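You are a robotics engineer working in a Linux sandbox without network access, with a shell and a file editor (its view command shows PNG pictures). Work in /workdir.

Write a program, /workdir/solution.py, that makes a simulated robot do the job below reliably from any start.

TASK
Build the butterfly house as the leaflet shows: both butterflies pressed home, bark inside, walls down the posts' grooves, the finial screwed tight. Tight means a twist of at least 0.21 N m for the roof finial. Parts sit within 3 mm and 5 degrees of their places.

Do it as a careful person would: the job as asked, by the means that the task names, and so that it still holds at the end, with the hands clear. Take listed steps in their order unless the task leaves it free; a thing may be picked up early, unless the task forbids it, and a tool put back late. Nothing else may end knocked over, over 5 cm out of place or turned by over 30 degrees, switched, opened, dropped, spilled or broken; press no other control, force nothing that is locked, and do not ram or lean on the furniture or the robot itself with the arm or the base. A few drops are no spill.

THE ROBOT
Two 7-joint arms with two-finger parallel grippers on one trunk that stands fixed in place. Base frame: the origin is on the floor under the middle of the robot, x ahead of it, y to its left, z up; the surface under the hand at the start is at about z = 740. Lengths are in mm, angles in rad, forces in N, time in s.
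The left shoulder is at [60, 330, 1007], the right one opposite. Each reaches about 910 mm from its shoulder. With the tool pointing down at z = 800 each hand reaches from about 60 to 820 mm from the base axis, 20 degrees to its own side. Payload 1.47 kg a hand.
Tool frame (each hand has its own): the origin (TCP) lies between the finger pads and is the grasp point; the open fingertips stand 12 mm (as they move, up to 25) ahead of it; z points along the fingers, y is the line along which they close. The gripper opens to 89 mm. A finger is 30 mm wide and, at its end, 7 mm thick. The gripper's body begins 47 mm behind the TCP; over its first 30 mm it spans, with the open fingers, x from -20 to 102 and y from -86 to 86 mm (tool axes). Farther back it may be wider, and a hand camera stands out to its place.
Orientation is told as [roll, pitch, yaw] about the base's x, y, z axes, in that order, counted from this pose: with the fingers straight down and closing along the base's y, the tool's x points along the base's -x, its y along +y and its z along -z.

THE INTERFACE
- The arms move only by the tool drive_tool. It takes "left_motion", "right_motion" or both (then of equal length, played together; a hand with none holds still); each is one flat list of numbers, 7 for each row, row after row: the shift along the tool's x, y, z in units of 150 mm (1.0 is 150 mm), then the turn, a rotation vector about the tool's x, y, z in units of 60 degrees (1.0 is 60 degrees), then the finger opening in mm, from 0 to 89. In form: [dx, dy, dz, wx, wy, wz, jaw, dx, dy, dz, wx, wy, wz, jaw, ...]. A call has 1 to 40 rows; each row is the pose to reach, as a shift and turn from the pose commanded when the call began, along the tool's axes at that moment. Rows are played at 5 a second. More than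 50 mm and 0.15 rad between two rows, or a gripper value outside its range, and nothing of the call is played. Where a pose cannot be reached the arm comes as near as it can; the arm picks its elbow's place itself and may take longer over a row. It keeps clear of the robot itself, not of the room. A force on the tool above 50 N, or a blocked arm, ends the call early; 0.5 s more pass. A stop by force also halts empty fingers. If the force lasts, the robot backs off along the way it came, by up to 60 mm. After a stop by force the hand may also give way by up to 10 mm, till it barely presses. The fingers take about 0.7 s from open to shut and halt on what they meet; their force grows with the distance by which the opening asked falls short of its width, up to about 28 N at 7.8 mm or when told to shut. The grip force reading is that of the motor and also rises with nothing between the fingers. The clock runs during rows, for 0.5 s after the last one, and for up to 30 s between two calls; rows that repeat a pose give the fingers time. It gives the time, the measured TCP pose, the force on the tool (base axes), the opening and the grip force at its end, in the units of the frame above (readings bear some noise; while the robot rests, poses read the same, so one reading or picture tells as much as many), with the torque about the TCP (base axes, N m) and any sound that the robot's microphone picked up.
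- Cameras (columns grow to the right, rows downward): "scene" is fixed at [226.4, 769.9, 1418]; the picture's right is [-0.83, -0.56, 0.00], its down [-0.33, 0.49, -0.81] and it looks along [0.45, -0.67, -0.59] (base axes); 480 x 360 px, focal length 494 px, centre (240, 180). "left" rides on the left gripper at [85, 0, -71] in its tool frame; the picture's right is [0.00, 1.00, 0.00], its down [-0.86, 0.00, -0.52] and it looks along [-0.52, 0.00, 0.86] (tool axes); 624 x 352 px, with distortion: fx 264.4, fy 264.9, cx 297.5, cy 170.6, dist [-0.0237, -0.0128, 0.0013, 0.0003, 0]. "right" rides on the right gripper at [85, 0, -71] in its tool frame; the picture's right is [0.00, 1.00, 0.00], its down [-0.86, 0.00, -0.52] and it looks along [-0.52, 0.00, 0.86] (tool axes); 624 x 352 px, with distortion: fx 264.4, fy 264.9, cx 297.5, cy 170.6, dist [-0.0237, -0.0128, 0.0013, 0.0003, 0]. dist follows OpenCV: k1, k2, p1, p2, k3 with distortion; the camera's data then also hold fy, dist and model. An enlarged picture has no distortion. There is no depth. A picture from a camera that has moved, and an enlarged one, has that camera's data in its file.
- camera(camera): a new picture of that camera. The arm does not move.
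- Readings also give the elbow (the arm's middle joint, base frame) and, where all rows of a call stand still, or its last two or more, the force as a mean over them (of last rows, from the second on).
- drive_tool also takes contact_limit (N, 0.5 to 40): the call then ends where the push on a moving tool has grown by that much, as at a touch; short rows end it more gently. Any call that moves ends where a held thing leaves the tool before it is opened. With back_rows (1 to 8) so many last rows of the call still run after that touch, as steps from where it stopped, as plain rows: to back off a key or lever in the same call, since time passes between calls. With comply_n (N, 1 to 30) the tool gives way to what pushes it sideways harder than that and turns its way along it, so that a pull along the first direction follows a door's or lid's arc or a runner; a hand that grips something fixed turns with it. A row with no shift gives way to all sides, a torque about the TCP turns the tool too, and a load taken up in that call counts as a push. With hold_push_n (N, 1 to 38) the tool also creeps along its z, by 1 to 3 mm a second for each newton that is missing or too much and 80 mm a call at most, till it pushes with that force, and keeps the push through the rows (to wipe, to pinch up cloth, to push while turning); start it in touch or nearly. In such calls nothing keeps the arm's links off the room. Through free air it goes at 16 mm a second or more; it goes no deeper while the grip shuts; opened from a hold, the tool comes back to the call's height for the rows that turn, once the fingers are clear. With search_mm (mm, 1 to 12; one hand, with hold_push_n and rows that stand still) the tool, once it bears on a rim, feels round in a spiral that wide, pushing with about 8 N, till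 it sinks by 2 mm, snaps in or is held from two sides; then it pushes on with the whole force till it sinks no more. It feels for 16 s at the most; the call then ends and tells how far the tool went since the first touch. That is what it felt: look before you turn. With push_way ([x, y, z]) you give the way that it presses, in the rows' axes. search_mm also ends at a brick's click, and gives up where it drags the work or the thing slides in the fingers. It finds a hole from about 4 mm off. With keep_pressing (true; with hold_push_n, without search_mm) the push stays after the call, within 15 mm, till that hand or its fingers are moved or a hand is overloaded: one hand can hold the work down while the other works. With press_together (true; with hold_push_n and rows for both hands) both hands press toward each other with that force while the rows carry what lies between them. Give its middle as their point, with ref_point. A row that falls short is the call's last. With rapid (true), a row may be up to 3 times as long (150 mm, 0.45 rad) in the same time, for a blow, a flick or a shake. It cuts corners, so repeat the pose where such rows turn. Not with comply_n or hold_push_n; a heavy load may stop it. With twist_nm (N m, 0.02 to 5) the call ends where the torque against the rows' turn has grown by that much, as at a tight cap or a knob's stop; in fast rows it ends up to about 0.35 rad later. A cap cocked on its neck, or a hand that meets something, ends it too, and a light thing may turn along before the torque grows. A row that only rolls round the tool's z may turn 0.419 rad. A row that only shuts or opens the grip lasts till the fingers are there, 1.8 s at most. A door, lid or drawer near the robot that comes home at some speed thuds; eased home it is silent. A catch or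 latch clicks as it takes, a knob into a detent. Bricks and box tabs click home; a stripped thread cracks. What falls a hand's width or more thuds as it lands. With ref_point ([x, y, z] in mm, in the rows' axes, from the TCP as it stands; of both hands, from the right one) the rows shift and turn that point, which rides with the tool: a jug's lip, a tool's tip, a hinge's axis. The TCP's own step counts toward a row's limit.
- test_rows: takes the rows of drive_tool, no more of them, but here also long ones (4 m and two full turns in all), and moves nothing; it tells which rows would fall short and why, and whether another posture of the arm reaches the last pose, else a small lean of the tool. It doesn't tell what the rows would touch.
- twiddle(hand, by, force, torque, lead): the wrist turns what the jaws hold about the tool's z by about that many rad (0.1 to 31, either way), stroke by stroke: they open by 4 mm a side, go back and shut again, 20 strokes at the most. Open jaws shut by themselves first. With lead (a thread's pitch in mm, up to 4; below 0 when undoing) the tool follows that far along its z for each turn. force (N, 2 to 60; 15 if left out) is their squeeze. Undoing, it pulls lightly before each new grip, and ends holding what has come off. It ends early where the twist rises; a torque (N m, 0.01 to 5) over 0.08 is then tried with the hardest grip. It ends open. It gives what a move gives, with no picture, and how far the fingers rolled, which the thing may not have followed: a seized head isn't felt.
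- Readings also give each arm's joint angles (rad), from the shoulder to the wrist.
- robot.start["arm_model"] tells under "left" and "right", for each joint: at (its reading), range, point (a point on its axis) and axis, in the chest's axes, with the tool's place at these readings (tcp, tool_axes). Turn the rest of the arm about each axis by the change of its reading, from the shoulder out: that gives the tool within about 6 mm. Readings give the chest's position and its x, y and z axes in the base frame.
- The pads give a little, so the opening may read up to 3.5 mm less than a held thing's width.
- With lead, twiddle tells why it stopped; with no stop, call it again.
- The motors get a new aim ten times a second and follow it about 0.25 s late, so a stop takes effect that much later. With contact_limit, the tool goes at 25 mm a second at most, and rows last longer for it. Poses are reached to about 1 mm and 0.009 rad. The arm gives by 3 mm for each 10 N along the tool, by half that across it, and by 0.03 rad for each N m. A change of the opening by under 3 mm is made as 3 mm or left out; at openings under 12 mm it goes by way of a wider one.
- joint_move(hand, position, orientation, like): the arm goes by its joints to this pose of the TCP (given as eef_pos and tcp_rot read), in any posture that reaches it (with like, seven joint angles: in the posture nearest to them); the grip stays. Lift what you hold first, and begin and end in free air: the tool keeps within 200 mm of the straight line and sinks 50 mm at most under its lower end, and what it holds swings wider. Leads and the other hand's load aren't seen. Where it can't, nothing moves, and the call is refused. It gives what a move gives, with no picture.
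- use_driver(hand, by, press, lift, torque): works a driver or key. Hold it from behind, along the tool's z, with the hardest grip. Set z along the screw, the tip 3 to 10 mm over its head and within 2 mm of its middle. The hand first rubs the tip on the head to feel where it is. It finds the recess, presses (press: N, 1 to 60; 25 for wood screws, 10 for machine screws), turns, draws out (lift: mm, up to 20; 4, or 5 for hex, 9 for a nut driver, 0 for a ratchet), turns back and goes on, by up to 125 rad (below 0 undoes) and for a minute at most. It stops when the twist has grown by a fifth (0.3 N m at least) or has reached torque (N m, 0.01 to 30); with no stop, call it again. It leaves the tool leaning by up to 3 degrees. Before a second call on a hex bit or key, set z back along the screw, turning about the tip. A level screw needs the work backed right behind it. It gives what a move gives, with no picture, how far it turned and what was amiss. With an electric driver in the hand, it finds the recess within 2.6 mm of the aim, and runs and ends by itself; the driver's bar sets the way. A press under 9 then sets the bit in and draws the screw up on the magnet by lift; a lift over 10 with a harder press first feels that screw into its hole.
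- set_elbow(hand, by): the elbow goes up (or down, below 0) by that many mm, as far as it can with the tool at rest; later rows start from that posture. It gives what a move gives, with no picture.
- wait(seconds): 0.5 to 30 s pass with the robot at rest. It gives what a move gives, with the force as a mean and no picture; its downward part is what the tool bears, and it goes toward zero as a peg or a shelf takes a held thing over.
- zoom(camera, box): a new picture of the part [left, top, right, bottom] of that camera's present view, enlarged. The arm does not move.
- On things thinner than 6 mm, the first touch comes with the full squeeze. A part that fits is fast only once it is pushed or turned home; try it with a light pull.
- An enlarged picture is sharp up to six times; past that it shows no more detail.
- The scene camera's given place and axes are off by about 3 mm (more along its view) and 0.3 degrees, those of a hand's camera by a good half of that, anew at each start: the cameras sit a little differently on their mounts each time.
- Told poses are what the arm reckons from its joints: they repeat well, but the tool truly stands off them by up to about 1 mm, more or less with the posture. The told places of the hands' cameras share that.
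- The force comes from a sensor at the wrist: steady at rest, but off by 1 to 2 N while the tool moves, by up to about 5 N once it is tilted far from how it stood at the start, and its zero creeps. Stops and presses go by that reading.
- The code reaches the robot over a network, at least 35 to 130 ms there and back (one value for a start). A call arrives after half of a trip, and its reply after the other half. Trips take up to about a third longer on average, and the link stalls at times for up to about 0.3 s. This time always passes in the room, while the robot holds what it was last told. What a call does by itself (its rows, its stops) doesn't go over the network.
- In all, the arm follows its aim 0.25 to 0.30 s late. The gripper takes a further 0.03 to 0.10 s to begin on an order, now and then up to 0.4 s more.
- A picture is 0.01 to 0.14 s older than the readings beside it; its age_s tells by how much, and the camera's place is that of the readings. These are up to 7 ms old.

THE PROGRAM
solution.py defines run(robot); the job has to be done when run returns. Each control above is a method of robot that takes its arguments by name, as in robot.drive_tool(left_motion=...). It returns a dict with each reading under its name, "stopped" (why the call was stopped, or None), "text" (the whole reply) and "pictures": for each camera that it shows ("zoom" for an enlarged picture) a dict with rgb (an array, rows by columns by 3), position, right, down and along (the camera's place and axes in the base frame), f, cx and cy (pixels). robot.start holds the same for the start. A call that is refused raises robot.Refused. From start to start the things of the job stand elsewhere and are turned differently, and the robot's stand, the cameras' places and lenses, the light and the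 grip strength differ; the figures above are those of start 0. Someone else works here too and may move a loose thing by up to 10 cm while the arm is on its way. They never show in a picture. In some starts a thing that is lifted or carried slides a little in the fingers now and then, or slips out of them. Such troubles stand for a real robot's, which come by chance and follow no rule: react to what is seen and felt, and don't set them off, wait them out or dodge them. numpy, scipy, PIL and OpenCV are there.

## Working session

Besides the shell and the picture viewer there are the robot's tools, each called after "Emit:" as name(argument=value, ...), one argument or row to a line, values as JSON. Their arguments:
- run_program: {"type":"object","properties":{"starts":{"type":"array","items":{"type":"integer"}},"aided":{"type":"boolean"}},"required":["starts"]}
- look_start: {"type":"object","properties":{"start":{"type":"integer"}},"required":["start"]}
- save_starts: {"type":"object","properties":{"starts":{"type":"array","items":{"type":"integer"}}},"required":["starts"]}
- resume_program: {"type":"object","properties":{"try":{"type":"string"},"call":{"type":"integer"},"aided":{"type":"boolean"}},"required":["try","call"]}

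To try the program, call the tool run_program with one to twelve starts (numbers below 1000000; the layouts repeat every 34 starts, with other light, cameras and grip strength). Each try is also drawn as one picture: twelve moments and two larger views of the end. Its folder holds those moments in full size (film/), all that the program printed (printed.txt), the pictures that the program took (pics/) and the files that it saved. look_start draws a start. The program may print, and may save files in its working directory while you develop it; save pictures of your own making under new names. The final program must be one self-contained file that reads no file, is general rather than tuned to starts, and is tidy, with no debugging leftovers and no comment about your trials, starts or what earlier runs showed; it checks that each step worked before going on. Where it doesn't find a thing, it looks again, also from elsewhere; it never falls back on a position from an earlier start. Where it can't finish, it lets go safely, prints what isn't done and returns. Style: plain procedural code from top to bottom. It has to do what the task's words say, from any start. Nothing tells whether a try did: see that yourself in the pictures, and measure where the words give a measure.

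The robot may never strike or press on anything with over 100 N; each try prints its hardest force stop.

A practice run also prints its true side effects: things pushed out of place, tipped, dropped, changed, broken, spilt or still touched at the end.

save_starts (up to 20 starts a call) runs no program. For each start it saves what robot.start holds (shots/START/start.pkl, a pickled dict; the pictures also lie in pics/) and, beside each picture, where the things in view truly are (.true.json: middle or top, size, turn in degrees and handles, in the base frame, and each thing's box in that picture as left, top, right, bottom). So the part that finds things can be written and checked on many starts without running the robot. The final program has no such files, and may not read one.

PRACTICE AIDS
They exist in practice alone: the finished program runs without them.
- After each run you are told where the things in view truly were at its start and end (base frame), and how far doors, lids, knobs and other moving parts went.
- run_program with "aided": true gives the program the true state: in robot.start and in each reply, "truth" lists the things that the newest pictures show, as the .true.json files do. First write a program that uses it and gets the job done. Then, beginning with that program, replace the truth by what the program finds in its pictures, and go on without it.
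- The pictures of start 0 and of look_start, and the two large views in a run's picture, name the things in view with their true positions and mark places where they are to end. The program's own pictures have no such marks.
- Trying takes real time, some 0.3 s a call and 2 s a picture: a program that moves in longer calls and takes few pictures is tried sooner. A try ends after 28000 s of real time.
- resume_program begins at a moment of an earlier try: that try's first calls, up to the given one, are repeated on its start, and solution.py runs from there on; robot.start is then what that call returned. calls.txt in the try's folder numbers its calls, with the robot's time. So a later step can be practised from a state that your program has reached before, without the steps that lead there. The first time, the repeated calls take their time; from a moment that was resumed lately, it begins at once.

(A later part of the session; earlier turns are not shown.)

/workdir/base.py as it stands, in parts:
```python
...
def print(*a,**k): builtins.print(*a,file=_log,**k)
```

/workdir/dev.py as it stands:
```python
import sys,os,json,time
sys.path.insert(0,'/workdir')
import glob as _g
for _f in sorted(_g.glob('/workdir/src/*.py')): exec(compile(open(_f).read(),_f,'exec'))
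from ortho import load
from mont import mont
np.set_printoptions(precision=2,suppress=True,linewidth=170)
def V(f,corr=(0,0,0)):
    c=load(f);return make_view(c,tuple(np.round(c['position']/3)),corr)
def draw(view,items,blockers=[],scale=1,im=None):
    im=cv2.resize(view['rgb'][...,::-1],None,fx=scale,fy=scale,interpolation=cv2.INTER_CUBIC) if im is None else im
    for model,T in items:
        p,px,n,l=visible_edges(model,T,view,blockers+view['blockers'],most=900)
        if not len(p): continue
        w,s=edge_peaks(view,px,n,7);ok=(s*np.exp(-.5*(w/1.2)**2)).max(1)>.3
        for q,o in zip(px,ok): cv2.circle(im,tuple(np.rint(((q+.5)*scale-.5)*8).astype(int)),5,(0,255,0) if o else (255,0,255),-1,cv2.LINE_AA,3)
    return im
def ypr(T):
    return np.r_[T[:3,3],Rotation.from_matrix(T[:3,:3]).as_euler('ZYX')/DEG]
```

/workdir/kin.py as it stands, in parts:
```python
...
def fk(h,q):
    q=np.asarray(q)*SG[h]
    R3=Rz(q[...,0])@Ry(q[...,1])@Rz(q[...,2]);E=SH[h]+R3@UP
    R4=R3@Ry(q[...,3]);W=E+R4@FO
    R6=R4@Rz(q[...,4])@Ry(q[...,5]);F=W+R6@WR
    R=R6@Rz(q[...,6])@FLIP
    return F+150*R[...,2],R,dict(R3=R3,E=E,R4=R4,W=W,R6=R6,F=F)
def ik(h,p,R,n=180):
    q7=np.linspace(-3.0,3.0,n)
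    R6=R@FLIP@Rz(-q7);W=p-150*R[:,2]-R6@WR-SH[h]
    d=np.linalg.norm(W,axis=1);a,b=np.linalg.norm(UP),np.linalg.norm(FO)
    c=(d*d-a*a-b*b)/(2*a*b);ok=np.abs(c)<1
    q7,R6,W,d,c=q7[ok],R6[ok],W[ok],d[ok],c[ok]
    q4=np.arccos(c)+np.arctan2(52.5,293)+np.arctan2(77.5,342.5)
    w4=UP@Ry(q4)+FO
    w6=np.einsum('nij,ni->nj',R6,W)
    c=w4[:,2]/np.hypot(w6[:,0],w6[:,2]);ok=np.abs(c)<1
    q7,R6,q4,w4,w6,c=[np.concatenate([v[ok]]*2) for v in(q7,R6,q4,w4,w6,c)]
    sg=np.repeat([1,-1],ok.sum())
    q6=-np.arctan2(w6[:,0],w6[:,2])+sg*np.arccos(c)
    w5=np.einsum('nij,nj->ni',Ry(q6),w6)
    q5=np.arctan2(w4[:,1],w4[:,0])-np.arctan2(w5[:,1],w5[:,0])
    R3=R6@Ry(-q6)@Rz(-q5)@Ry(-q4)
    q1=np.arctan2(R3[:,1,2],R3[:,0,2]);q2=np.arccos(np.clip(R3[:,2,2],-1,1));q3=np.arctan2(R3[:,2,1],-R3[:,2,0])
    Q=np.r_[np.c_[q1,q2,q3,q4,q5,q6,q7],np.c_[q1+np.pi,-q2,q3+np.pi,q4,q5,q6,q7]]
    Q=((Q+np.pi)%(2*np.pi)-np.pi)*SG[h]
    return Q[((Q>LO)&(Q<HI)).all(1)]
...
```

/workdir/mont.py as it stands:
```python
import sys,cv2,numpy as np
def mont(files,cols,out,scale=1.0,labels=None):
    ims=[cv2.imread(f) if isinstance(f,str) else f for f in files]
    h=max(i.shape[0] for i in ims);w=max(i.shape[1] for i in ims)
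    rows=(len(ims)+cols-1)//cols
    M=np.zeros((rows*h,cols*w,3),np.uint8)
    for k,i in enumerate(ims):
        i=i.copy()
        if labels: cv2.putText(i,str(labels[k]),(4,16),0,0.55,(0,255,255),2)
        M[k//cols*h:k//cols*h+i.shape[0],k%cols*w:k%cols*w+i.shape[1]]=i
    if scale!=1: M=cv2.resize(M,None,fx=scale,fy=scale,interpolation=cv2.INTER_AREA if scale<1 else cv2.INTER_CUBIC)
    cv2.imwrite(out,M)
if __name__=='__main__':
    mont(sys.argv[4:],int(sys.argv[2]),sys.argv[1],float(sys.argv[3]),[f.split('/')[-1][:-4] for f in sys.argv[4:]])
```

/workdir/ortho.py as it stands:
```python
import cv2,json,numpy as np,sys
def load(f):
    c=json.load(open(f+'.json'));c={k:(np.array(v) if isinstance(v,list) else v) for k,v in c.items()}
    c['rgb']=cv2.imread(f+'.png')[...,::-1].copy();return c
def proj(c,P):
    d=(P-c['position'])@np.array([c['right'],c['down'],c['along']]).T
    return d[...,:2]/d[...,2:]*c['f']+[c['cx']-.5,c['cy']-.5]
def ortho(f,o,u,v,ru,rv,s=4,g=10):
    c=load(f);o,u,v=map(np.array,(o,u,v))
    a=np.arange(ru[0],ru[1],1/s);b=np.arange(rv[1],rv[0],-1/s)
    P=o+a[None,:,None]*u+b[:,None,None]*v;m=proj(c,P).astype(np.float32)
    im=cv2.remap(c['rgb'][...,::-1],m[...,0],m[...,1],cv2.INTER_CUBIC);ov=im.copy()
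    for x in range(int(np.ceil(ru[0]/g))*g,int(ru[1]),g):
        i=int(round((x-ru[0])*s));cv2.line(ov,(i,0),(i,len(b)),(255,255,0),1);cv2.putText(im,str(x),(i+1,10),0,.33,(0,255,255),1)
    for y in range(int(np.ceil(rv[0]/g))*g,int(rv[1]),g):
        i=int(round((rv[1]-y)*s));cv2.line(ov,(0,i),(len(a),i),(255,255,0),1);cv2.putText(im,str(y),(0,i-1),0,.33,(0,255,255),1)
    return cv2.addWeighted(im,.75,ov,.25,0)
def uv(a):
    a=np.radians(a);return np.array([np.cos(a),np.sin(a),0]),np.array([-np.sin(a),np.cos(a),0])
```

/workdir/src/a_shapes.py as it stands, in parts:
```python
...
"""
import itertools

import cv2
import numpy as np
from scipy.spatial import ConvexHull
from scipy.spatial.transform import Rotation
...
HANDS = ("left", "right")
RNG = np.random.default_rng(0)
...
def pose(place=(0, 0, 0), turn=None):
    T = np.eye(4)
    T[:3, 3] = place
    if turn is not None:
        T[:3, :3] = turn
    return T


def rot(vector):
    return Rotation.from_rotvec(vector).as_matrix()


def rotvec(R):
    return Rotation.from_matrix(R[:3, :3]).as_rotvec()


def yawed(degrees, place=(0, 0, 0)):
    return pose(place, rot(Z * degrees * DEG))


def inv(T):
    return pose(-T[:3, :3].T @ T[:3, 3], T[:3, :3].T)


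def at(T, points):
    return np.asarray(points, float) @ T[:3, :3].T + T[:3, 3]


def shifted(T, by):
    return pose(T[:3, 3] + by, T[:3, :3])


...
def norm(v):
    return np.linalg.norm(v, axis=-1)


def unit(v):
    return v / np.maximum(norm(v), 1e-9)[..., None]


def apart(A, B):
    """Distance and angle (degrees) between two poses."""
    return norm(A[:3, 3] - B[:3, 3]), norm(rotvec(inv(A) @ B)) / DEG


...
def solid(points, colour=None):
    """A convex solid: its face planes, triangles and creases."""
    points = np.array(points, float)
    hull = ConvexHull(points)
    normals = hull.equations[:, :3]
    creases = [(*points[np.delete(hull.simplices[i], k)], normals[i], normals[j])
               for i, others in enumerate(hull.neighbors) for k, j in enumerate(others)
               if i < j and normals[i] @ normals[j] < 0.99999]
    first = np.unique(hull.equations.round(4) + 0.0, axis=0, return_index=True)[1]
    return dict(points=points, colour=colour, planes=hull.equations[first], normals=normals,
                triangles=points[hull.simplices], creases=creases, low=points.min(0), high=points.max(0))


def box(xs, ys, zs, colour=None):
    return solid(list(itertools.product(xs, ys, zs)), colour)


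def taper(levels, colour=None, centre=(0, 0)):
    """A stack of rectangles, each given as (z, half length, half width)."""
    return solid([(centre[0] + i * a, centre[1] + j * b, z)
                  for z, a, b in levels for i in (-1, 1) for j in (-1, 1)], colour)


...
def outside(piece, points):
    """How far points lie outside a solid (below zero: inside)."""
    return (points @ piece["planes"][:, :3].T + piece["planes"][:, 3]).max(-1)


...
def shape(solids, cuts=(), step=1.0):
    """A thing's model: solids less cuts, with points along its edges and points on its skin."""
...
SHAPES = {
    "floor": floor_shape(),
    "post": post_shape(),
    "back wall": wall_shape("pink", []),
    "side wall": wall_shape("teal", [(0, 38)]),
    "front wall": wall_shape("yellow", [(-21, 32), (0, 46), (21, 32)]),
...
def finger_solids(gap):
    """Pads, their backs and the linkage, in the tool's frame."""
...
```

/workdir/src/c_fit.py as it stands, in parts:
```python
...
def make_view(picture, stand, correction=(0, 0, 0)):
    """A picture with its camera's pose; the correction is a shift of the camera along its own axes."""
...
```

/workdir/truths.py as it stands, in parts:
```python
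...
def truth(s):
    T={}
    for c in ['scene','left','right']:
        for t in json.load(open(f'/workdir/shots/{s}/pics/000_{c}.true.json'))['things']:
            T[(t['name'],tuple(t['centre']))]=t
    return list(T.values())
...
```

```bash
cd /workdir; cat > src/b_arms.py <<'E'


# ---------------------------------------------------------------- the arms and the room that they need

TABLE = 740.0
SHOULDER = {"left": np.array([60, 330, 1007.0]), "right": np.array([60, -330, 1007.0])}
SIGNS = {"left": np.array([-1, 1, -1, 1, -1, 1, -1.0]), "right": np.ones(7)}
LOWEST = np.array([-3.054, -2.024, -3.054, 0.5, -3.054, -1.658, -3.054])
HIGHEST = np.array([3.054, 2.059, 3.054, 3.0, 3.054, 2.4, 3.054])
UPPER_ARM, FOREARM, WRIST = np.array([[52.5, 0, 293], [-77.5, 0, 342.5], [-76, 0, 97]])
FLANGE = yawed(180, (0, 0, 150))
DOWN = np.diag([-1.0, 1, -1])
CAMERA = pose((85, 0, -70.5), np.array([[0, 1, 0], [-0.855, 0, -0.5186], [-0.5186, 0, 0.855]]).T)
HOUSING = [taper([(-47, 21, 49), (-105, 30, 49), (-150, 37.5, 38)]), box((-58, -30), (-16, 16), (-122, -85)),
           solid(at(CAMERA, list(itertools.product((-15, 15), (-15, 15), (-30, -1))))),
           solid([(x, y, z) for x, z in ((30, -112), (30, -148), (104, -100), (88, -88)) for y in (-12, 12)])]
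LINK_BALLS = ((4, np.outer(np.arange(-300, 1, 50), Z), 60), (5, np.array([[-40, 0, 0]]), 62),
              (6, np.outer(np.arange(-135, -20, 22), Z), 52))


def spin(axis, angle):
    """Turns about the y axis (1) or the z axis (2) by an array of angles."""
    i, j = (axis + 1) % 3, (axis + 2) % 3
    R = np.zeros(np.shape(angle) + (3, 3))
    R[..., axis, axis] = 1
    R[..., i, i] = R[..., j, j] = np.cos(angle)
    R[..., j, i] = np.sin(angle)
    R[..., i, j] = -R[..., j, i]
    return R


def forward(hand, q):
    """The poses of the seven joints and of the tool, for one posture or for many."""
    q = np.asarray(q) * SIGNS[hand]
    frames = [pose(SHOULDER[hand])]
    for k, offset in enumerate((0, 0, 0, UPPER_ARM, FOREARM, 0, WRIST)):
        link = np.zeros(q.shape[:-1] + (4, 4))
        link[..., :3, :3], link[..., :3, 3], link[..., 3, 3] = spin(2 - k % 2, q[..., k]), offset, 1
        frames.append(frames[-1] @ link)
    return frames[1:] + [frames[-1] @ FLANGE]


def postures(hand, T):
    """The postures that bring the tool to a pose, sampled along the last joint."""
    q7 = np.linspace(-2.9, 2.9, 120)
    flange = T @ inv(FLANGE)
    R6 = flange[:3, :3] @ spin(2, -q7)
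    wrist = flange[:3, 3] - R6 @ WRIST - SHOULDER[hand]
    cosine = (norm(wrist) ** 2 - norm(UPPER_ARM) ** 2 - norm(FOREARM) ** 2) / (2 * norm(UPPER_ARM) * norm(FOREARM))
    q7, R6, wrist, cosine = (v[np.abs(cosine) < 1] for v in (q7, R6, wrist, cosine))
    q4 = np.arccos(cosine) + np.arccos(unit(UPPER_ARM) @ unit(FOREARM))
    seen4, seen6 = UPPER_ARM @ spin(1, q4) + FOREARM, np.einsum("nij,ni->nj", R6, wrist)
    cosine = seen4[:, 2] / np.hypot(seen6[:, 0], seen6[:, 2])
    q7, R6, q4, seen4, seen6, cosine = (v[np.abs(cosine) < 1] for v in (q7, R6, q4, seen4, seen6, cosine))
    q6 = np.arccos(cosine) - np.arctan2(seen6[:, 0], seen6[:, 2])
    seen5 = np.einsum("nij,nj->ni", spin(1, q6), seen6)
    q5 = np.arctan2(seen4[:, 1], seen4[:, 0]) - np.arctan2(seen5[:, 1], seen5[:, 0])
    R3 = R6 @ spin(1, -q6) @ spin(2, -q5) @ spin(1, -q4)
    q1, q2, q3 = np.arctan2(R3[:, 1, 2], R3[:, 0, 2]), np.arccos(R3[:, 2, 2].clip(-1, 1)), np.arctan2(R3[:, 2, 1], -R3[:, 2, 0])
    Q = np.r_[np.c_[q1, q2, q3, q4, q5, q6, q7], np.c_[q1 + np.pi, -q2, q3 + np.pi, q4, q5, q6, q7]]
    return ((Q + np.pi) % (2 * np.pi) - np.pi) * SIGNS[hand]


def strain(Q):
    """How awkward postures are: near a joint's end, stretched, twisted or with a straight wrist."""
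    spare = np.minimum(Q - LOWEST, HIGHEST - Q)
    cost = 12 * (np.maximum(0.5 - spare, 0) ** 2).sum(-1) + 0.25 * (Q[..., [0, 2, 4]] ** 2).sum(-1)
    return np.where((spare.min(-1) > 0.15) & (Q[..., 5] > 0.25), cost + np.maximum(0.6 - Q[..., 5], 0), np.inf)


def follow(hand, Q, T):
    """The postures that the arm takes on a short straight way from the postures Q to the pose T (nan: none)."""
    for _ in range(12):
        frames = forward(hand, Q)
        tool = frames[7]
        miss = np.c_[(T[:3, 3] - tool[:, :3, 3]) / 300,
                     Rotation.from_matrix(T[:3, :3] @ tool[:, :3, :3].transpose(0, 2, 1)).as_rotvec()]
        if norm(miss).max() < 1e-3:
            break
        axes = np.stack([frames[k][:, :3, 2 - k % 2] for k in range(7)], 1) * SIGNS[hand][:, None]
        arms = np.stack([tool[:, :3, 3] - frames[k][:, :3, 3] for k in range(7)], 1)
        rates = np.concatenate([np.cross(axes, arms) / 300, axes], 2)
        step = (rates @ np.linalg.solve(rates.transpose(0, 2, 1) @ rates + 1e-4 * np.eye(6), miss[..., None]))[..., 0]
        Q = Q + step / np.maximum(1, norm(step) / 0.25)[:, None]
    return np.where(norm(miss)[:, None] < 2e-3, Q, np.nan)


def dots(solids, spacing):
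    """Points spread over the skins of solids, their corners among them."""
    points = [s["points"] for s in solids]
    for triangle in np.concatenate([s["triangles"] for s in solids]):
        n = int(norm(triangle - np.roll(triangle, 1, 0)).max() * 1.5 / spacing) + 1
        points.append(np.array([(i, j, n - i - j) for i in range(n + 1) for j in range(n + 1 - i)]) / n @ triangle)
    points = np.concatenate(points)
    return points[np.sort(np.unique(np.rint(points / spacing), axis=0, return_index=True)[1])]


@functools.cache
def gripper_solids(gap):
    return finger_solids(gap) + HOUSING


@functools.cache
def gripper_balls(gap, coarse=False):
    """Points on the gripper, with the room that each needs around it."""
    solids = gripper_solids(gap)
    groups = ((solids[:8], 14, 3), (solids[8:], 22, 8)) if coarse else ((solids[:4], 6, 1), (solids[4:], 12, 5))
    return np.concatenate([np.c_[points, np.full(len(points), room)]
                           for group, spacing, room in groups for points in [dots(group, spacing)]])


@functools.cache
def part_balls(kind):
    points = dots(SHAPES[kind]["solids"], 5 + SHAPES[kind]["size"] / 30)
    return np.c_[points, np.zeros(len(points))]


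def placed(T, balls):
    """Balls (x, y, z, radius) as carried by one pose or by many."""
    centres = balls[:, :3] @ np.swapaxes(T[..., :3, :3], -1, -2) + T[..., None, :3, 3]
    return np.concatenate([centres, np.broadcast_to(balls[:, 3:], centres.shape[:-1] + (1,))], -1)


def link_balls(frames):
    return np.concatenate([placed(frames[k], np.c_[points, np.full(len(points), radius)])
                           for k, points, radius in LINK_BALLS], -2)


def clearance(balls, things, enough=25.0, table=TABLE):
    """The least room between each set of balls and the table or the things."""
    flat = balls.reshape(-1, 4)
    room = np.minimum(flat[:, 2] - flat[:, 3] - table, enough)
    low, high = (flat[:, :3] - flat[:, 3:] - enough).T.copy(), (flat[:, :3] + flat[:, 3:] + enough).T.copy()
    for thing in things:
        model = SHAPES[thing["kind"]]
        corners = at(thing["pose"], model["corners"])
        near = np.flatnonzero(low[2] < corners[:, 2].max())
        for k in (0, 1):
            near = near[(low[k, near] < corners[:, k].max()) & (high[k, near] > corners[:, k].min())]
        if len(near):
            local = at(inv(thing["pose"]), flat[near, :3])
            for piece in model["solids"]:
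                beyond = norm(local - local.clip(piece["low"], piece["high"]))
                close = beyond - flat[near, 3] < room[near]
                distance = outside(piece, local[close])
                distance = np.where(distance > 0, np.maximum(distance, beyond[close]), distance) - flat[near[close], 3]
                room[near[close]] = np.minimum(room[near[close]], distance)
    return room.reshape(balls.shape[:-1]).min(-1)


def reach(hand, poses, things):
    """The easiest postures for straight moves from the first of the poses to each other one, and their strain."""
    if max(norm(at(T, (0, 0, -247)) - SHOULDER[hand]) for T in poses) > 720:
        return None
    Q = postures(hand, poses[0])
    cost = strain(Q)
    if not np.isfinite(cost).any():
        return None
    Q = Q[np.argsort(cost)[:min(np.isfinite(cost).sum(), 25):3]]
    Q = np.stack([Q] + [follow(hand, Q, T) for T in poses[1:]], 1)
    Q = Q[np.isfinite(strain(Q)).all(1)]
    if len(Q):
        Q = Q[clearance(link_balls(forward(hand, Q)), things, 10.0).min(1) > 5]
    if not len(Q):
        return None
    cost = strain(Q).max(1)
    return Q[cost.argmin()], cost.min()


def find_way(hand, start, goal, balls, things):
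    """Postures to pass on a free way from one posture to another, with these balls riding on the tool."""
    def room(Q):
        frames = forward(hand, Q)
        tips = placed(frames[7], balls)
        spare = clearance(np.concatenate([tips, link_balls(frames)], 1), things, 40.0)
        return frames[7], np.minimum(spare, tips[..., 0].min(1) - 240)

    def is_free(a, b):
        swing = norm(forward(hand, a)[7][:3, 3] - forward(hand, b)[7][:3, 3]) + 200 * np.abs(a - b).max()
        tools, spare = room(np.linspace(a, b, int(swing / 14) + 3))
        far = norm(tools[:, None, :3, 3] - ends[:, :3, 3])
        return (spare > np.minimum(wanted, (np.minimum(room_at_ends, wanted) - 3 + 0.25 * far).min(1))).all()

    nodes = np.array([start, goal])
    ends, room_at_ends = room(nodes)
    for wanted, count in ((30, 0), (30, 12), (18, 25), (10, 60)):
        for T, q in zip(ends, nodes[:2]):
            inward = unit((SHOULDER[hand] - T[:3, 3]) * (1, 1, 0))
            for up, back, *aside in RNG.uniform((30, -30, -90, -90), (230, 150, 90, 90), (count, 4)):
                via = follow(hand, q[None], shifted(T, up * Z + back * inward + RNG.random() * np.r_[aside, 0]))
                if np.isfinite(strain(via)[0]) and room(via)[1][0] > wanted:
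                    nodes = np.r_[nodes, via]
        length = norm((nodes[:, None] - nodes) * (1.5, 1.5, 1, 1.2, 0.6, 0.6, 0.4)) + 0.4
        free = set()
        for _ in range(6 * count + 1):
            before = dijkstra(length, indices=1, return_predecessors=True)[1]
            if before[0] < 0:
                break
            route = [0]
            while route[-1] != 1:
                route.append(before[route[-1]])
            for a, b in zip(route, route[1:]):
                if (a, b) not in free and not is_free(nodes[a], nodes[b]):
                    length[a, b] = length[b, a] = 0
                    break
                free.add((a, b))
            else:
                return nodes[route]
    return None
E
python3 - <<'E'
import re
s=open('/workdir/src/a_shapes.py').read()
s=s.replace("import itertools\n","import functools\nimport itertools\n").replace("from scipy.spatial import ConvexHull","from scipy.sparse.csgraph import dijkstra\nfrom scipy.spatial import ConvexHull")
open('/workdir/src/a_shapes.py','w').write(s)
E
cat > t2.py <<'E'
from dev import *
import kin,pickle
st=pickle.load(open('shots/0/start.pkl','rb'))
for h in HANDS:
    q=np.array(st[h+'_joint angles']);T=forward(h,q)[7];print(T[:3,3],st[h+'_eef_pos'],np.abs(T[:3,:3]-kin.fk(h,q)[1]).max())
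    t=time.time();Q=postures(h,T);print(time.time()-t,len(Q),np.abs(forward(h,Q)[7]-T).max(),Q[strain(Q).argmin()],strain(Q).min())
t=time.time();print(len(gripper_balls(30)),len(gripper_balls(30,True)),time.time()-t)
things=[dict(kind='floor',pose=yawed(115,(570,90,740))@pose((0,33,0)))]+[dict(kind='post',pose=yawed(94,(535,271+50*i,749))) for i in range(4)]
T=pose((535,321,900),rot(Z*2)@DOWN)
t=time.time();r=reach('left',[T,shifted(T,60*Z),shifted(T,25*Z)],things);print(time.time()-t,r)
T2=pose((590,90,850),rot(Z*1)@DOWN)
r2=reach('left',[T2],things);print(r2)
t=time.time();print(clearance(placed(np.array([T]*100),gripper_balls(30)),things)[0],time.time()-t)
t=time.time();print(find_way('left',r[0][1],r2[0][0],gripper_balls(30,True),things),time.time()-t)
t=time.time();print(find_way('left',np.array(st['left_joint angles']),r2[0][0],gripper_balls(30,True),things),time.time()-t)
E
python3 t2.py
```

```text
[ 466.04  261.35 1001.24] [466.7, 261.4, 1001.6] 1.2246063538223773e-16
0.0004296302795410156 164 4.547473508864641e-13 [ 0.23  2.1   3.12  2.14  2.66 -3.1   2.9 ] inf
[ 427.19 -178.37 1052.82] [427.2, -178.6, 1052.7] 1.2246063538223773e-16
0.00029087066650390625 180 6.821210263296962e-13 [ 0.4   1.94  3.12  2.08  2.98 -3.   -2.9 ] inf
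867 284 0.015517950057983398
0.0003719329833984375 None
(array([[-0.41,  1.82,  2.05,  1.62, -1.83,  2.05, -1.05]]), np.float64(3.029446224764777))
1.1560561727376122 0.014241218566894531Traceback (most recent call last):
  File "/workdir/t2.py", line 14, in <module>
    t=time.time();print(find_way('left',r[0][1],r2[0][0],gripper_balls(30,True),things),time.time()-t)
                                        ~^^^
TypeError: 'NoneType' object is not subscriptable
```

```bash
cd /workdir; sed -i 's/q6 = np.arccos(cosine) - np.arctan2/q6 = -np.arccos(cosine) - np.arctan2/' src/b_arms.py; python3 t2.py
```

```text
[ 466.04  261.35 1001.24] [466.7, 261.4, 1001.6] 1.2246063538223773e-16
0.0003914833068847656 164 5.115907697472721e-13 [ 1.31 -0.43 -0.99  2.15 -0.37  1.26 -2.66] 0.834367532029624
[ 427.19 -178.37 1052.82] [427.2, -178.6, 1052.7] 1.2246063538223773e-16
0.00026679039001464844 180 9.094947017729282e-13 [ 0.79 -0.3  -0.34  2.08 -0.1   1.34 -2.66] 0.31429203964709396
867 284 0.01486825942993164
0.002257823944091797 (array([[ 0.26,  0.1 , -0.25,  2.13,  0.03,  0.92, -1.15],
       [ 0.27,  0.03, -0.25,  2.03,  0.01,  1.08, -1.13],
       [ 0.27,  0.06, -0.25,  2.09,  0.02,  0.99, -1.14]]), np.float64(0.03412617923818183))
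(array([[ 0.24,  0.5 ,  0.22,  1.72, -0.13,  0.93, -1.63]]), np.float64(0.03046251943907243))
1.1560561727376122 0.011814594268798828
[[ 0.27  0.03 -0.25  2.03  0.01  1.08 -1.13]
 [ 0.14 -0.05  0.24  1.85  0.01  1.34 -1.76]
 [ 0.24  0.5   0.22  1.72 -0.13  0.93 -1.63]] 0.14775776863098145
[[ 1.49 -0.57 -1.09  2.14 -0.52  1.32 -2.54]
 [ 0.14  0.05  0.24  1.71 -0.01  1.39 -1.76]
 [ 0.24  0.5   0.22  1.72 -0.13  0.93 -1.63]] 0.045688629150390625
```

```bash
cd /workdir; cat > src/d_robot.py <<'E'


# ---------------------------------------------------------------- moving and looking

NOW = {}
SIDE = {"left": 1, "right": -1}


class Trouble(Exception):
    """A step did not go as meant."""


def order(control, **arguments):
    try:
        reply = getattr(NOW["robot"], control)(**arguments)
    except NOW["robot"].Refused as refusal:
        raise Trouble(f"{control} was refused: {refusal}")
    NOW["read"].update(reply)
    return reply


def reading(hand, name):
    return np.array(NOW["read"][f"{hand}_{name}"], float)


def tool(hand):
    return pose(reading(hand, "eef_pos"), Rotation.from_euler("xyz", reading(hand, "tcp_rot")).as_matrix() @ DOWN)


def glide(hand, goal, speed=200, gap=None, **options):
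    """Moves the tool straight to a pose. Tells whether it got there without a stop."""
    start = NOW["aim"][hand]
    NOW["gap"][hand] = NOW["gap"][hand] if gap is None else gap
    step = inv(start) @ goal
    shift, turn = step[:3, 3], rotvec(step)
    count = int(max(norm(shift) / (speed / 5), norm(turn) / 0.12)) + 1
    rows = [float(v) for k in range(1, count + 1)
            for v in (*shift * k / count / 150, *turn * k / count / (60 * DEG), NOW["gap"][hand])]
    reply = order("drive_tool", **{hand + "_motion": rows}, **options)
    distance, angle = apart(tool(hand), goal)
    arrived = not reply["stopped"] and distance < 3.5 and angle < 2
    NOW["aim"][hand] = goal if arrived and "hold_push_n" not in options else tool(hand)
    return arrived


def set_gap(hand, gap):
    NOW["gap"][hand] = gap
    order("drive_tool", **{hand + "_motion": [0.0] * 6 + [float(gap)]})


def obstacles(*but):
    return [t for t in NOW["things"] if t["pose"] is not None and not t["held"] and not any(t is b for b in but)]


def load(hand):
    return next((t for t in NOW["things"] if t["held"] == hand), None)


def riders(hand):
    """The balls that ride on a tool: the gripper's and those of what it holds."""
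    thing = load(hand)
    balls = gripper_balls(round(float(reading(hand, "finger_gap")) / 4) * 4, True)
    return np.r_[balls, placed(thing["grip"], part_balls(thing["kind"]))] if thing else balls


def travel(hand, goal):
    """Takes an arm to a posture, around whatever stands in the way."""
    way = find_way(hand, reading(hand, "joint angles"), goal, riders(hand), obstacles())
    if way is None:
        raise Trouble("there is no free way")
    for a, b in zip(way, way[1:]):
        for q in np.linspace(a, b, int(np.abs(b - a).max() / 1.7) + 2)[1:]:
            T = forward(hand, q)[7]
            reply = order("joint_move", hand=hand, position=T[:3, 3].tolist(), like=q.tolist(),
                          orientation=Rotation.from_matrix(T[:3, :3] @ DOWN).as_euler("xyz").tolist())
            if reply["stopped"] or apart(tool(hand), T)[0] > 5:
                NOW["aim"][hand] = tool(hand)
                raise Trouble(f"the arm stopped on its way: {reply['stopped']}")
            NOW["aim"][hand] = T


def go_to(hand, T):
    way = reach(hand, [T], obstacles())
    if way is None:
        raise Trouble("a pose is out of reach")
    travel(hand, way[0][0])


def leaning(place, heading, lean, roll=0):
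    """A tool pose that points down and leans toward a heading; with no roll the camera is on the near side."""
    return pose(place, rot(Z * heading * DEG) @ rot(-Y * lean * DEG) @ DOWN @ rot(Z * roll * DEG))


def park(hand):
    T = leaning((400, SIDE[hand] * 500, 1120), -SIDE[hand] * 70, 0)
    if apart(tool(hand), T)[0] > 10:
        go_to(hand, T)


def take_view(hand, box):
    picture = order("zoom", camera=hand, box=[float(v) for v in box])["pictures"]["zoom"]
    view = make_view(picture, (hand, *np.rint(NOW["aim"][hand][:3, 3] / 20)), NOW["mount"][hand])
    view.update(hand=hand, tool=tool(hand), gap=float(reading(hand, "finger_gap")))
    view["blockers"] = [(gripper_solids(round(view["gap"])), view["tool"], 1.5)]
    return view


def zoom(hand, points, margin=1.2):
    """An enlarged view from a hand's camera that holds these points."""
    lens = NOW["robot"].start["pictures"][hand]
    size = np.array(lens["rgb"].shape[1::-1], float)
    rays = at(inv(tool(hand) @ CAMERA), points)
    rays = (rays[:, :2] / np.maximum(rays[:, 2:], 10)).clip((-1.3, -0.75), (1.3, 0.75))
    r2 = (rays ** 2).sum(1, keepdims=True)
    pixels = rays * (1 + lens["dist"][0] * r2 + lens["dist"][1] * r2 ** 2) * lens["f"] + (lens["cx"], lens["cy"])
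    half = size * np.clip((np.ptp(pixels, axis=0) / size).max() * margin / 2, 1 / 12, 1 / 2)
    middle = ((pixels.min(0) + pixels.max(0)) / 2).clip(half, size - half)
    return take_view(hand, np.r_[middle - half, middle + half])


def begin(robot):
    NOW.update(robot=robot, read=dict(robot.start), things=[], mount={hand: np.zeros(3) for hand in HANDS})
    NOW.update(aim={hand: tool(hand) for hand in HANDS}, gap={hand: 89 for hand in HANDS})
E
cat > solution.py <<'E'
import sys; sys.path.insert(0,'/workdir')
from dev import *
import pickle
def run(robot):
    t0=time.time()
    begin(robot);out=[];truth={}
    def snap(h,box,tag):
        v=take_view(h,box);v['tag']=tag;del v['smooth'],v['blockers'];out.append(v)
        for t in NOW['read'].get('truth',[]): truth[(t['name'],tuple(t['centre']))]=t
    for h in HANDS: snap(h,(0,110,624,352),'cal')
    for h in HANDS: park(h)
    for h in HANDS:
        s=SIDE[h]
        for tag,T in(('A',leaning((570,s*250,1090),0,25,180)),('B',leaning((500,s*150,1110),s*30,0))):
            go_to(h,T)
            snap(h,(0,0,624,352),tag+'full')
            for x in(0,292):
                for y in(0,164): snap(h,(x,y,x+332,y+188),tag)
        snap(h,(130,200,470,352),'cal2')
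        snap(h,(250,50,350,300),'tall')
        park(h);snap(h,(0,0,624,352),'park')
    pickle.dump((out,list(truth.values())),open('views.pkl','wb'))
    print(NOW['read']['t'],time.time()-t0,time.strftime('%X'),[v['rgb'].shape for v in out if v['tag'] in('tall','cal','cal2')][:4])
E
```

```text
(no output)
```

Emit:
run_program(
  starts=[0,1,2,3,4,5],
  aided=true,
)

```text
start 0: the program crashed; ended at 0 s after 2 calls; force stops 0; side effects: none; picture: runs/009_start0/film.png
truly, at the start (base frame, mm): butterfly house floor middle [570.0, 90.0, 862.0], turned 115.0 degrees; grooved corner post middle [531.0, 421.0, 829.0], turned 94.0 degrees; grooved corner post middle [534.0, 371.0, 829.0], turned 94.0 degrees; grooved corner post middle [538.0, 321.0, 829.0], turned -176.0 degrees; grooved corner post middle [541.0, 271.0, 829.0], turned -176.0 degrees; plain back wall middle [828.0, 392.0, 821.0], turned -112.0 degrees; one-slot side wall middle [735.0, 429.0, 821.0], turned -112.0 degrees; one-slot side wall middle [790.0, 295.0, 821.0], turned -112.0 degrees; three-slot front wall middle [697.0, 332.0, 821.0], turned -112.0 degrees; bark strip middle [510.0, -65.0, 810.0], turned -90.0 degrees; bark strip middle [510.0, -115.0, 810.0], turned -90.0 degrees; butterfly house roof middle [773.0, -149.0, 774.0], turned -22.0 degrees; copper nectar cup middle [440.0, -141.0, 754.0], turned 152.0 degrees; roof finial middle [436.0, -60.0, 754.0], turned -103.0 degrees; orange stem butterfly middle [624.0, -358.0, 752.0], turned -104.0 degrees; blue stem butterfly middle [510.0, -359.0, 752.0], turned -152.0 degrees
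truly, at the end (base frame, mm): butterfly house floor middle [570.0, 90.0, 862.0], turned 115.0 degrees; grooved corner post middle [531.0, 421.0, 829.0], turned 94.0 degrees; grooved corner post middle [534.0, 371.0, 829.0], turned 94.0 degrees; grooved corner post middle [538.0, 321.0, 829.0], turned -176.0 degrees; grooved corner post middle [541.0, 271.0, 829.0], turned -176.0 degrees; plain back wall middle [828.0, 392.0, 821.0], turned -112.0 degrees; one-slot side wall middle [735.0, 429.0, 821.0], turned -112.0 degrees; one-slot side wall middle [790.0, 295.0, 821.0], turned -112.0 degrees; three-slot front wall middle [697.0, 332.0, 821.0], turned -112.0 degrees; bark strip middle [510.0, -65.0, 810.0], turned -90.0 degrees; bark strip middle [510.0, -115.0, 810.0], turned -90.0 degrees; butterfly house roof middle [773.0, -149.0, 774.0], turned -22.0 degrees; copper nectar cup middle [440.0, -141.0, 754.0], turned 152.0 degrees; roof finial middle [436.0, -60.0, 754.0], turned -103.0 degrees; orange stem butterfly middle [624.0, -358.0, 752.0], turned -104.0 degrees; blue stem butterfly middle [510.0, -359.0, 752.0], turned -152.0 degrees
Traceback (most recent call last):
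  File "solution.py", line 11, in run
    for h in HANDS: park(h)
                    ~~~~^^^
  File "/workdir/src/d_robot.py", line 97, in park
    go_to(hand, T)
    ~~~~~^^^^^^^^^
  File "/workdir/src/d_robot.py", line 86, in go_to
    travel(hand, way[0][0])
    ~~~~~~^^^^^^^^^^^^^^^^^
  File "/workdir/src/d_robot.py", line 68, in travel
    way = find_way(hand, reading(hand, "joint angles"), goal, riders(hand), obstacles())
                                                              ~~~~~~^^^^^^
  File "/workdir/src/d_robot.py", line 61, in riders
    thing = load(hand)
  File "/workdir/ortho.py", line 3, in load
    c=json.load(open(f+'.json'));c={k:(np.array(v) if isinstance(v,list) else v) for k,v in c.items()}
                ~~~~^^^^^^^^^^^
FileNotFoundError: [Errno 2] No such file or directory: 'left.json'

start 1: the program crashed; ended at 0 s after 2 calls; force stops 0; side effects: none; picture: runs/009_start1/film.png
truly, at the start (base frame, mm): butterfly house floor middle [672.0, 60.0, 862.0], turned 90.0 degrees; grooved corner post middle [476.0, 302.0, 829.0], turned 104.0 degrees; grooved corner post middle [487.0, 254.0, 829.0], turned 104.0 degrees; grooved corner post middle [499.0, 205.0, 829.0], turned -166.0 degrees; grooved corner post middle [511.0, 156.0, 829.0], turned -166.0 degrees; plain back wall middle [822.0, 311.0, 821.0], turned -108.0 degrees; one-slot side wall middle [727.0, 342.0, 821.0], turned -108.0 degrees; one-slot side wall middle [789.0, 212.0, 821.0], turned -108.0 degrees; three-slot front wall middle [694.0, 243.0, 821.0], turned -108.0 degrees; bark strip middle [495.0, -27.0, 810.0], turned -102.0 degrees; bark strip middle [485.0, -76.0, 810.0], turned -102.0 degrees; butterfly house roof middle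 [700.0, -100.0, 774.0], turned -90.0 degrees; copper nectar cup middle [811.0, -202.0, 754.0], turned -87.0 degrees; roof finial middle [529.0, 67.0, 754.0], turned 64.0 degrees; orange stem butterfly middle [576.0, -229.0, 752.0], turned 80.0 degrees; blue stem butterfly middle [700.0, -262.0, 752.0], turned -123.0 degrees
truly, at the end (base frame, mm): butterfly house floor middle [672.0, 60.0, 862.0], turned 90.0 degrees; grooved corner post middle [476.0, 302.0, 829.0], turned 104.0 degrees; grooved corner post middle [487.0, 254.0, 829.0], turned 104.0 degrees; grooved corner post middle [499.0, 205.0, 829.0], turned -166.0 degrees; grooved corner post middle [511.0, 156.0, 829.0], turned -166.0 degrees; plain back wall middle [822.0, 311.0, 821.0], turned -108.0 degrees; one-slot side wall middle [727.0, 342.0, 821.0], turned -108.0 degrees; one-slot side wall middle [789.0, 212.0, 821.0], turned -108.0 degrees; three-slot front wall middle [694.0, 243.0, 821.0], turned -108.0 degrees; bark strip middle [495.0, -27.0, 810.0], turned -102.0 degrees; bark strip middle [485.0, -76.0, 810.0], turned -102.0 degrees; butterfly house roof middle [700.0, -100.0, 774.0], turned -90.0 degrees; copper nectar cup middle [811.0, -202.0, 754.0], turned -87.0 degrees; roof finial middle [529.0, 67.0, 754.0], turned 64.0 degrees; orange stem butterfly middle [576.0, -229.0, 752.0], turned 80.0 degrees; blue stem butterfly middle [700.0, -262.0, 752.0], turned -123.0 degrees
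Traceback (most recent call last):
  File "solution.py", line 11, in run
    for h in HANDS: park(h)
                    ~~~~^^^
  File "/workdir/src/d_robot.py", line 97, in park
    go_to(hand, T)
    ~~~~~^^^^^^^^^
  File "/workdir/src/d_robot.py", line 86, in go_to
    travel(hand, way[0][0])
    ~~~~~~^^^^^^^^^^^^^^^^^
  File "/workdir/src/d_robot.py", line 68, in travel
    way = find_way(hand, reading(hand, "joint angles"), goal, riders(hand), obstacles())
                                                              ~~~~~~^^^^^^
  File "/workdir/src/d_robot.py", line 61, in riders
    thing = load(hand)
  File "/workdir/ortho.py", line 3, in load
    c=json.load(open(f+'.json'));c={k:(np.array(v) if isinstance(v,list) else v) for k,v in c.items()}
                ~~~~^^^^^^^^^^^
FileNotFoundError: [Errno 2] No such file or directory: 'left.json'

start 2: the program crashed; ended at 0 s after 2 calls; force stops 0; side effects: none; picture: runs/009_start2/film.png
truly, at the start (base frame, mm): butterfly house floor middle [738.0, -106.0, 862.0], turned 177.0 degrees; grooved corner post middle [556.0, 257.0, 829.0], turned 85.0 degrees; grooved corner post middle [551.0, 207.0, 829.0], turned 85.0 degrees; grooved corner post middle [547.0, 157.0, 829.0], turned 175.0 degrees; grooved corner post middle [542.0, 107.0, 829.0], turned 175.0 degrees; plain back wall middle [819.0, 198.0, 821.0], turned -92.0 degrees; one-slot side wall middle [719.0, 202.0, 821.0], turned -92.0 degrees; one-slot side wall middle [815.0, 94.0, 821.0], turned -92.0 degrees; three-slot front wall middle [715.0, 98.0, 821.0], turned -92.0 degrees; bark strip middle [470.0, -274.0, 810.0], turned -87.0 degrees; bark strip middle [473.0, -324.0, 810.0], turned -87.0 degrees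; butterfly house roof middle [734.0, -333.0, 774.0], turned -93.0 degrees; copper nectar cup middle [462.0, -105.0, 754.0], turned -57.0 degrees; roof finial middle [596.0, -526.0, 754.0], turned -16.0 degrees; orange stem butterfly middle [620.0, -417.0, 752.0], turned -110.0 degrees; blue stem butterfly middle [600.0, -197.0, 752.0], turned -16.0 degrees
truly, at the end (base frame, mm): butterfly house floor middle [738.0, -106.0, 862.0], turned 177.0 degrees; grooved corner post middle [556.0, 257.0, 829.0], turned 85.0 degrees; grooved corner post middle [551.0, 207.0, 829.0], turned 85.0 degrees; grooved corner post middle [547.0, 157.0, 829.0], turned 175.0 degrees; grooved corner post middle [542.0, 107.0, 829.0], turned 175.0 degrees; plain back wall middle [819.0, 198.0, 821.0], turned -92.0 degrees; one-slot side wall middle [719.0, 202.0, 821.0], turned -92.0 degrees; one-slot side wall middle [815.0, 94.0, 821.0], turned -92.0 degrees; three-slot front wall middle [715.0, 98.0, 821.0], turned -92.0 degrees; bark strip middle [470.0, -274.0, 810.0], turned -87.0 degrees; bark strip middle [473.0, -324.0, 810.0], turned -87.0 degrees; butterfly house roof middle [734.0, -333.0, 774.0], turned -93.0 degrees; copper nectar cup middle [462.0, -105.0, 754.0], turned -57.0 degrees; roof finial middle [596.0, -526.0, 754.0], turned -16.0 degrees; orange stem butterfly middle [620.0, -417.0, 752.0], turned -110.0 degrees; blue stem butterfly middle [600.0, -197.0, 752.0], turned -16.0 degrees
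Traceback (most recent call last):
  File "solution.py", line 11, in run
    for h in HANDS: park(h)
                    ~~~~^^^
  File "/workdir/src/d_robot.py", line 97, in park
    go_to(hand, T)
    ~~~~~^^^^^^^^^
  File "/workdir/src/d_robot.py", line 86, in go_to
    travel(hand, way[0][0])
    ~~~~~~^^^^^^^^^^^^^^^^^
  File "/workdir/src/d_robot.py", line 68, in travel
    way = find_way(hand, reading(hand, "joint angles"), goal, riders(hand), obstacles())
                                                              ~~~~~~^^^^^^
  File "/workdir/src/d_robot.py", line 61, in riders
    thing = load(hand)
  File "/workdir/ortho.py", line 3, in load
    c=json.load(open(f+'.json'));c={k:(np.array(v) if isinstance(v,list) else v) for k,v in c.items()}
                ~~~~^^^^^^^^^^^
FileNotFoundError: [Errno 2] No such file or directory: 'left.json'

start 3: the program crashed; ended at 0 s after 2 calls; force stops 0; side effects: none; picture: runs/009_start3/film.png
truly, at the start (base frame, mm): butterfly house floor middle [561.0, 122.0, 862.0], turned 84.0 degrees; grooved corner post middle [505.0, 471.0, 829.0], turned 106.0 degrees; grooved corner post middle [518.0, 423.0, 829.0], turned 106.0 degrees; grooved corner post middle [532.0, 374.0, 829.0], turned -164.0 degrees; grooved corner post middle [545.0, 326.0, 829.0], turned -164.0 degrees; plain back wall middle [761.0, 433.0, 821.0], turned -60.0 degrees; one-slot side wall middle [675.0, 383.0, 821.0], turned -60.0 degrees; one-slot side wall middle [814.0, 343.0, 821.0], turned -60.0 degrees; three-slot front wall middle [727.0, 293.0, 821.0], turned -60.0 degrees; bark strip middle [510.0, -65.0, 810.0], turned -90.0 degrees; bark strip middle [510.0, -115.0, 810.0], turned -90.0 degrees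; butterfly house roof middle [687.0, -94.0, 774.0], turned -175.0 degrees; copper nectar cup middle [580.0, -337.0, 754.0], turned 9.0 degrees; roof finial middle [747.0, -262.0, 754.0], turned -157.0 degrees; orange stem butterfly middle [607.0, -232.0, 752.0], turned -31.0 degrees; blue stem butterfly middle [783.0, -342.0, 752.0], turned -50.0 degrees
truly, at the end (base frame, mm): butterfly house floor middle [561.0, 122.0, 862.0], turned 84.0 degrees; grooved corner post middle [505.0, 471.0, 829.0], turned 106.0 degrees; grooved corner post middle [518.0, 423.0, 829.0], turned 106.0 degrees; grooved corner post middle [532.0, 374.0, 829.0], turned -164.0 degrees; grooved corner post middle [545.0, 326.0, 829.0], turned -164.0 degrees; plain back wall middle [761.0, 433.0, 821.0], turned -60.0 degrees; one-slot side wall middle [675.0, 383.0, 821.0], turned -60.0 degrees; one-slot side wall middle [814.0, 343.0, 821.0], turned -60.0 degrees; three-slot front wall middle [727.0, 293.0, 821.0], turned -60.0 degrees; bark strip middle [510.0, -65.0, 810.0], turned -90.0 degrees; bark strip middle [510.0, -115.0, 810.0], turned -90.0 degrees; butterfly house roof middle [687.0, -94.0, 774.0], turned -175.0 degrees; copper nectar cup middle [580.0, -337.0, 754.0], turned 9.0 degrees; roof finial middle [747.0, -262.0, 754.0], turned -157.0 degrees; orange stem butterfly middle [607.0, -232.0, 752.0], turned -31.0 degrees; blue stem butterfly middle [783.0, -342.0, 752.0], turned -50.0 degrees
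Traceback (most recent call last):
  File "solution.py", line 11, in run
    for h in HANDS: park(h)
                    ~~~~^^^
  File "/workdir/src/d_robot.py", line 97, in park
    go_to(hand, T)
    ~~~~~^^^^^^^^^
  File "/workdir/src/d_robot.py", line 86, in go_to
    travel(hand, way[0][0])
    ~~~~~~^^^^^^^^^^^^^^^^^
  File "/workdir/src/d_robot.py", line 68, in travel
    way = find_way(hand, reading(hand, "joint angles"), goal, riders(hand), obstacles())
                                                              ~~~~~~^^^^^^
  File "/workdir/src/d_robot.py", line 61, in riders
    thing = load(hand)
  File "/workdir/ortho.py", line 3, in load
    c=json.load(open(f+'.json'));c={k:(np.array(v) if isinstance(v,list) else v) for k,v in c.items()}
                ~~~~^^^^^^^^^^^
FileNotFoundError: [Errno 2] No such file or directory: 'left.json'

start 4: the program crashed; ended at 0 s after 2 calls; force stops 0; side effects: none; picture: runs/009_start4/film.png
truly, at the start (base frame, mm): butterfly house floor middle [665.0, 47.0, 862.0], turned 83.0 degrees; grooved corner post middle [523.0, 347.0, 829.0], turned 64.0 degrees; grooved corner post middle [501.0, 302.0, 829.0], turned 64.0 degrees; grooved corner post middle [479.0, 257.0, 829.0], turned 154.0 degrees; grooved corner post middle [457.0, 212.0, 829.0], turned 154.0 degrees; plain back wall middle [762.0, 317.0, 821.0], turned -114.0 degrees; one-slot side wall middle [670.0, 358.0, 821.0], turned -114.0 degrees; one-slot side wall middle [720.0, 222.0, 821.0], turned -114.0 degrees; three-slot front wall middle [628.0, 262.0, 821.0], turned -114.0 degrees; bark strip middle [476.0, -167.0, 810.0], turned -91.0 degrees; bark strip middle [475.0, -217.0, 810.0], turned -91.0 degrees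; butterfly house roof middle [671.0, -236.0, 774.0], turned 21.0 degrees; copper nectar cup middle [770.0, -371.0, 754.0], turned -3.0 degrees; roof finial middle [574.0, -413.0, 754.0], turned 122.0 degrees; orange stem butterfly middle [445.0, -79.0, 752.0], turned 144.0 degrees; blue stem butterfly middle [465.0, -379.0, 764.0], turned -12.0 degrees
truly, at the end (base frame, mm): butterfly house floor middle [665.0, 47.0, 862.0], turned 83.0 degrees; grooved corner post middle [523.0, 347.0, 829.0], turned 64.0 degrees; grooved corner post middle [501.0, 302.0, 829.0], turned 64.0 degrees; grooved corner post middle [479.0, 257.0, 829.0], turned 154.0 degrees; grooved corner post middle [457.0, 212.0, 829.0], turned 154.0 degrees; plain back wall middle [762.0, 317.0, 821.0], turned -114.0 degrees; one-slot side wall middle [670.0, 358.0, 821.0], turned -114.0 degrees; one-slot side wall middle [720.0, 222.0, 821.0], turned -114.0 degrees; three-slot front wall middle [628.0, 262.0, 821.0], turned -114.0 degrees; bark strip middle [476.0, -167.0, 810.0], turned -91.0 degrees; bark strip middle [475.0, -217.0, 810.0], turned -91.0 degrees; butterfly house roof middle [671.0, -236.0, 774.0], turned 21.0 degrees; copper nectar cup middle [770.0, -371.0, 754.0], turned -3.0 degrees; roof finial middle [574.0, -413.0, 754.0], turned 122.0 degrees; orange stem butterfly middle [445.0, -79.0, 752.0], turned 144.0 degrees; blue stem butterfly middle [465.0, -379.0, 764.0], turned -12.0 degrees
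Traceback (most recent call last):
  File "solution.py", line 11, in run
    for h in HANDS: park(h)
                    ~~~~^^^
  File "/workdir/src/d_robot.py", line 97, in park
    go_to(hand, T)
    ~~~~~^^^^^^^^^
  File "/workdir/src/d_robot.py", line 86, in go_to
    travel(hand, way[0][0])
    ~~~~~~^^^^^^^^^^^^^^^^^
  File "/workdir/src/d_robot.py", line 68, in travel
    way = find_way(hand, reading(hand, "joint angles"), goal, riders(hand), obstacles())
                                                              ~~~~~~^^^^^^
  File "/workdir/src/d_robot.py", line 61, in riders
    thing = load(hand)
  File "/workdir/ortho.py", line 3, in load
    c=json.load(open(f+'.json'));c={k:(np.array(v) if isinstance(v,list) else v) for k,v in c.items()}
                ~~~~^^^^^^^^^^^
FileNotFoundError: [Errno 2] No such file or directory: 'left.json'

start 5: the program crashed; ended at 0 s after 2 calls; force stops 0; side effects: none; picture: runs/009_start5/film.png
truly, at the start (base frame, mm): butterfly house floor middle [652.0, 61.0, 862.0], turned -90.0 degrees; grooved corner post middle [632.0, 418.0, 829.0], turned 70.0 degrees; grooved corner post middle [615.0, 371.0, 829.0], turned 70.0 degrees; grooved corner post middle [598.0, 324.0, 829.0], turned 160.0 degrees; grooved corner post middle [582.0, 277.0, 829.0], turned 160.0 degrees; plain back wall middle [830.0, 379.0, 821.0], turned -58.0 degrees; one-slot side wall middle [745.0, 326.0, 821.0], turned -58.0 degrees; one-slot side wall middle [885.0, 291.0, 821.0], turned -58.0 degrees; three-slot front wall middle [800.0, 238.0, 821.0], turned -58.0 degrees; bark strip middle [560.0, -65.0, 810.0], turned -90.0 degrees; bark strip middle [560.0, -115.0, 810.0], turned -90.0 degrees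; butterfly house roof middle [750.0, -100.0, 774.0], turned -90.0 degrees; copper nectar cup middle [643.0, -103.0, 754.0], turned 83.0 degrees; roof finial middle [634.0, -263.0, 754.0], turned 95.0 degrees; orange stem butterfly middle [672.0, -375.0, 752.0], turned -84.0 degrees; blue stem butterfly middle [734.0, -261.0, 752.0], turned -132.0 degrees
truly, at the end (base frame, mm): butterfly house floor middle [652.0, 61.0, 862.0], turned -90.0 degrees; grooved corner post middle [632.0, 418.0, 829.0], turned 70.0 degrees; grooved corner post middle [615.0, 371.0, 829.0], turned 70.0 degrees; grooved corner post middle [598.0, 324.0, 829.0], turned 160.0 degrees; grooved corner post middle [582.0, 277.0, 829.0], turned 160.0 degrees; plain back wall middle [830.0, 379.0, 821.0], turned -58.0 degrees; one-slot side wall middle [745.0, 326.0, 821.0], turned -58.0 degrees; one-slot side wall middle [885.0, 291.0, 821.0], turned -58.0 degrees; three-slot front wall middle [800.0, 238.0, 821.0], turned -58.0 degrees; bark strip middle [560.0, -65.0, 810.0], turned -90.0 degrees; bark strip middle [560.0, -115.0, 810.0], turned -90.0 degrees; butterfly house roof middle [750.0, -100.0, 774.0], turned -90.0 degrees; copper nectar cup middle [643.0, -103.0, 754.0], turned 83.0 degrees; roof finial middle [634.0, -263.0, 754.0], turned 95.0 degrees; orange stem butterfly middle [672.0, -375.0, 752.0], turned -84.0 degrees; blue stem butterfly middle [734.0, -261.0, 752.0], turned -132.0 degrees
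Traceback (most recent call last):
  File "solution.py", line 11, in run
    for h in HANDS: park(h)
                    ~~~~^^^
  File "/workdir/src/d_robot.py", line 97, in park
    go_to(hand, T)
    ~~~~~^^^^^^^^^
  File "/workdir/src/d_robot.py", line 86, in go_to
    travel(hand, way[0][0])
    ~~~~~~^^^^^^^^^^^^^^^^^
  File "/workdir/src/d_robot.py", line 68, in travel
    way = find_way(hand, reading(hand, "joint angles"), goal, riders(hand), obstacles())
                                                              ~~~~~~^^^^^^
  File "/workdir/src/d_robot.py", line 61, in riders
    thing = load(hand)
  File "/workdir/ortho.py", line 3, in load
    c=json.load(open(f+'.json'));c={k:(np.array(v) if isinstance(v,list) else v) for k,v in c.items()}
                ~~~~^^^^^^^^^^^
FileNotFoundError: [Errno 2] No such file or directory: 'left.json'
```

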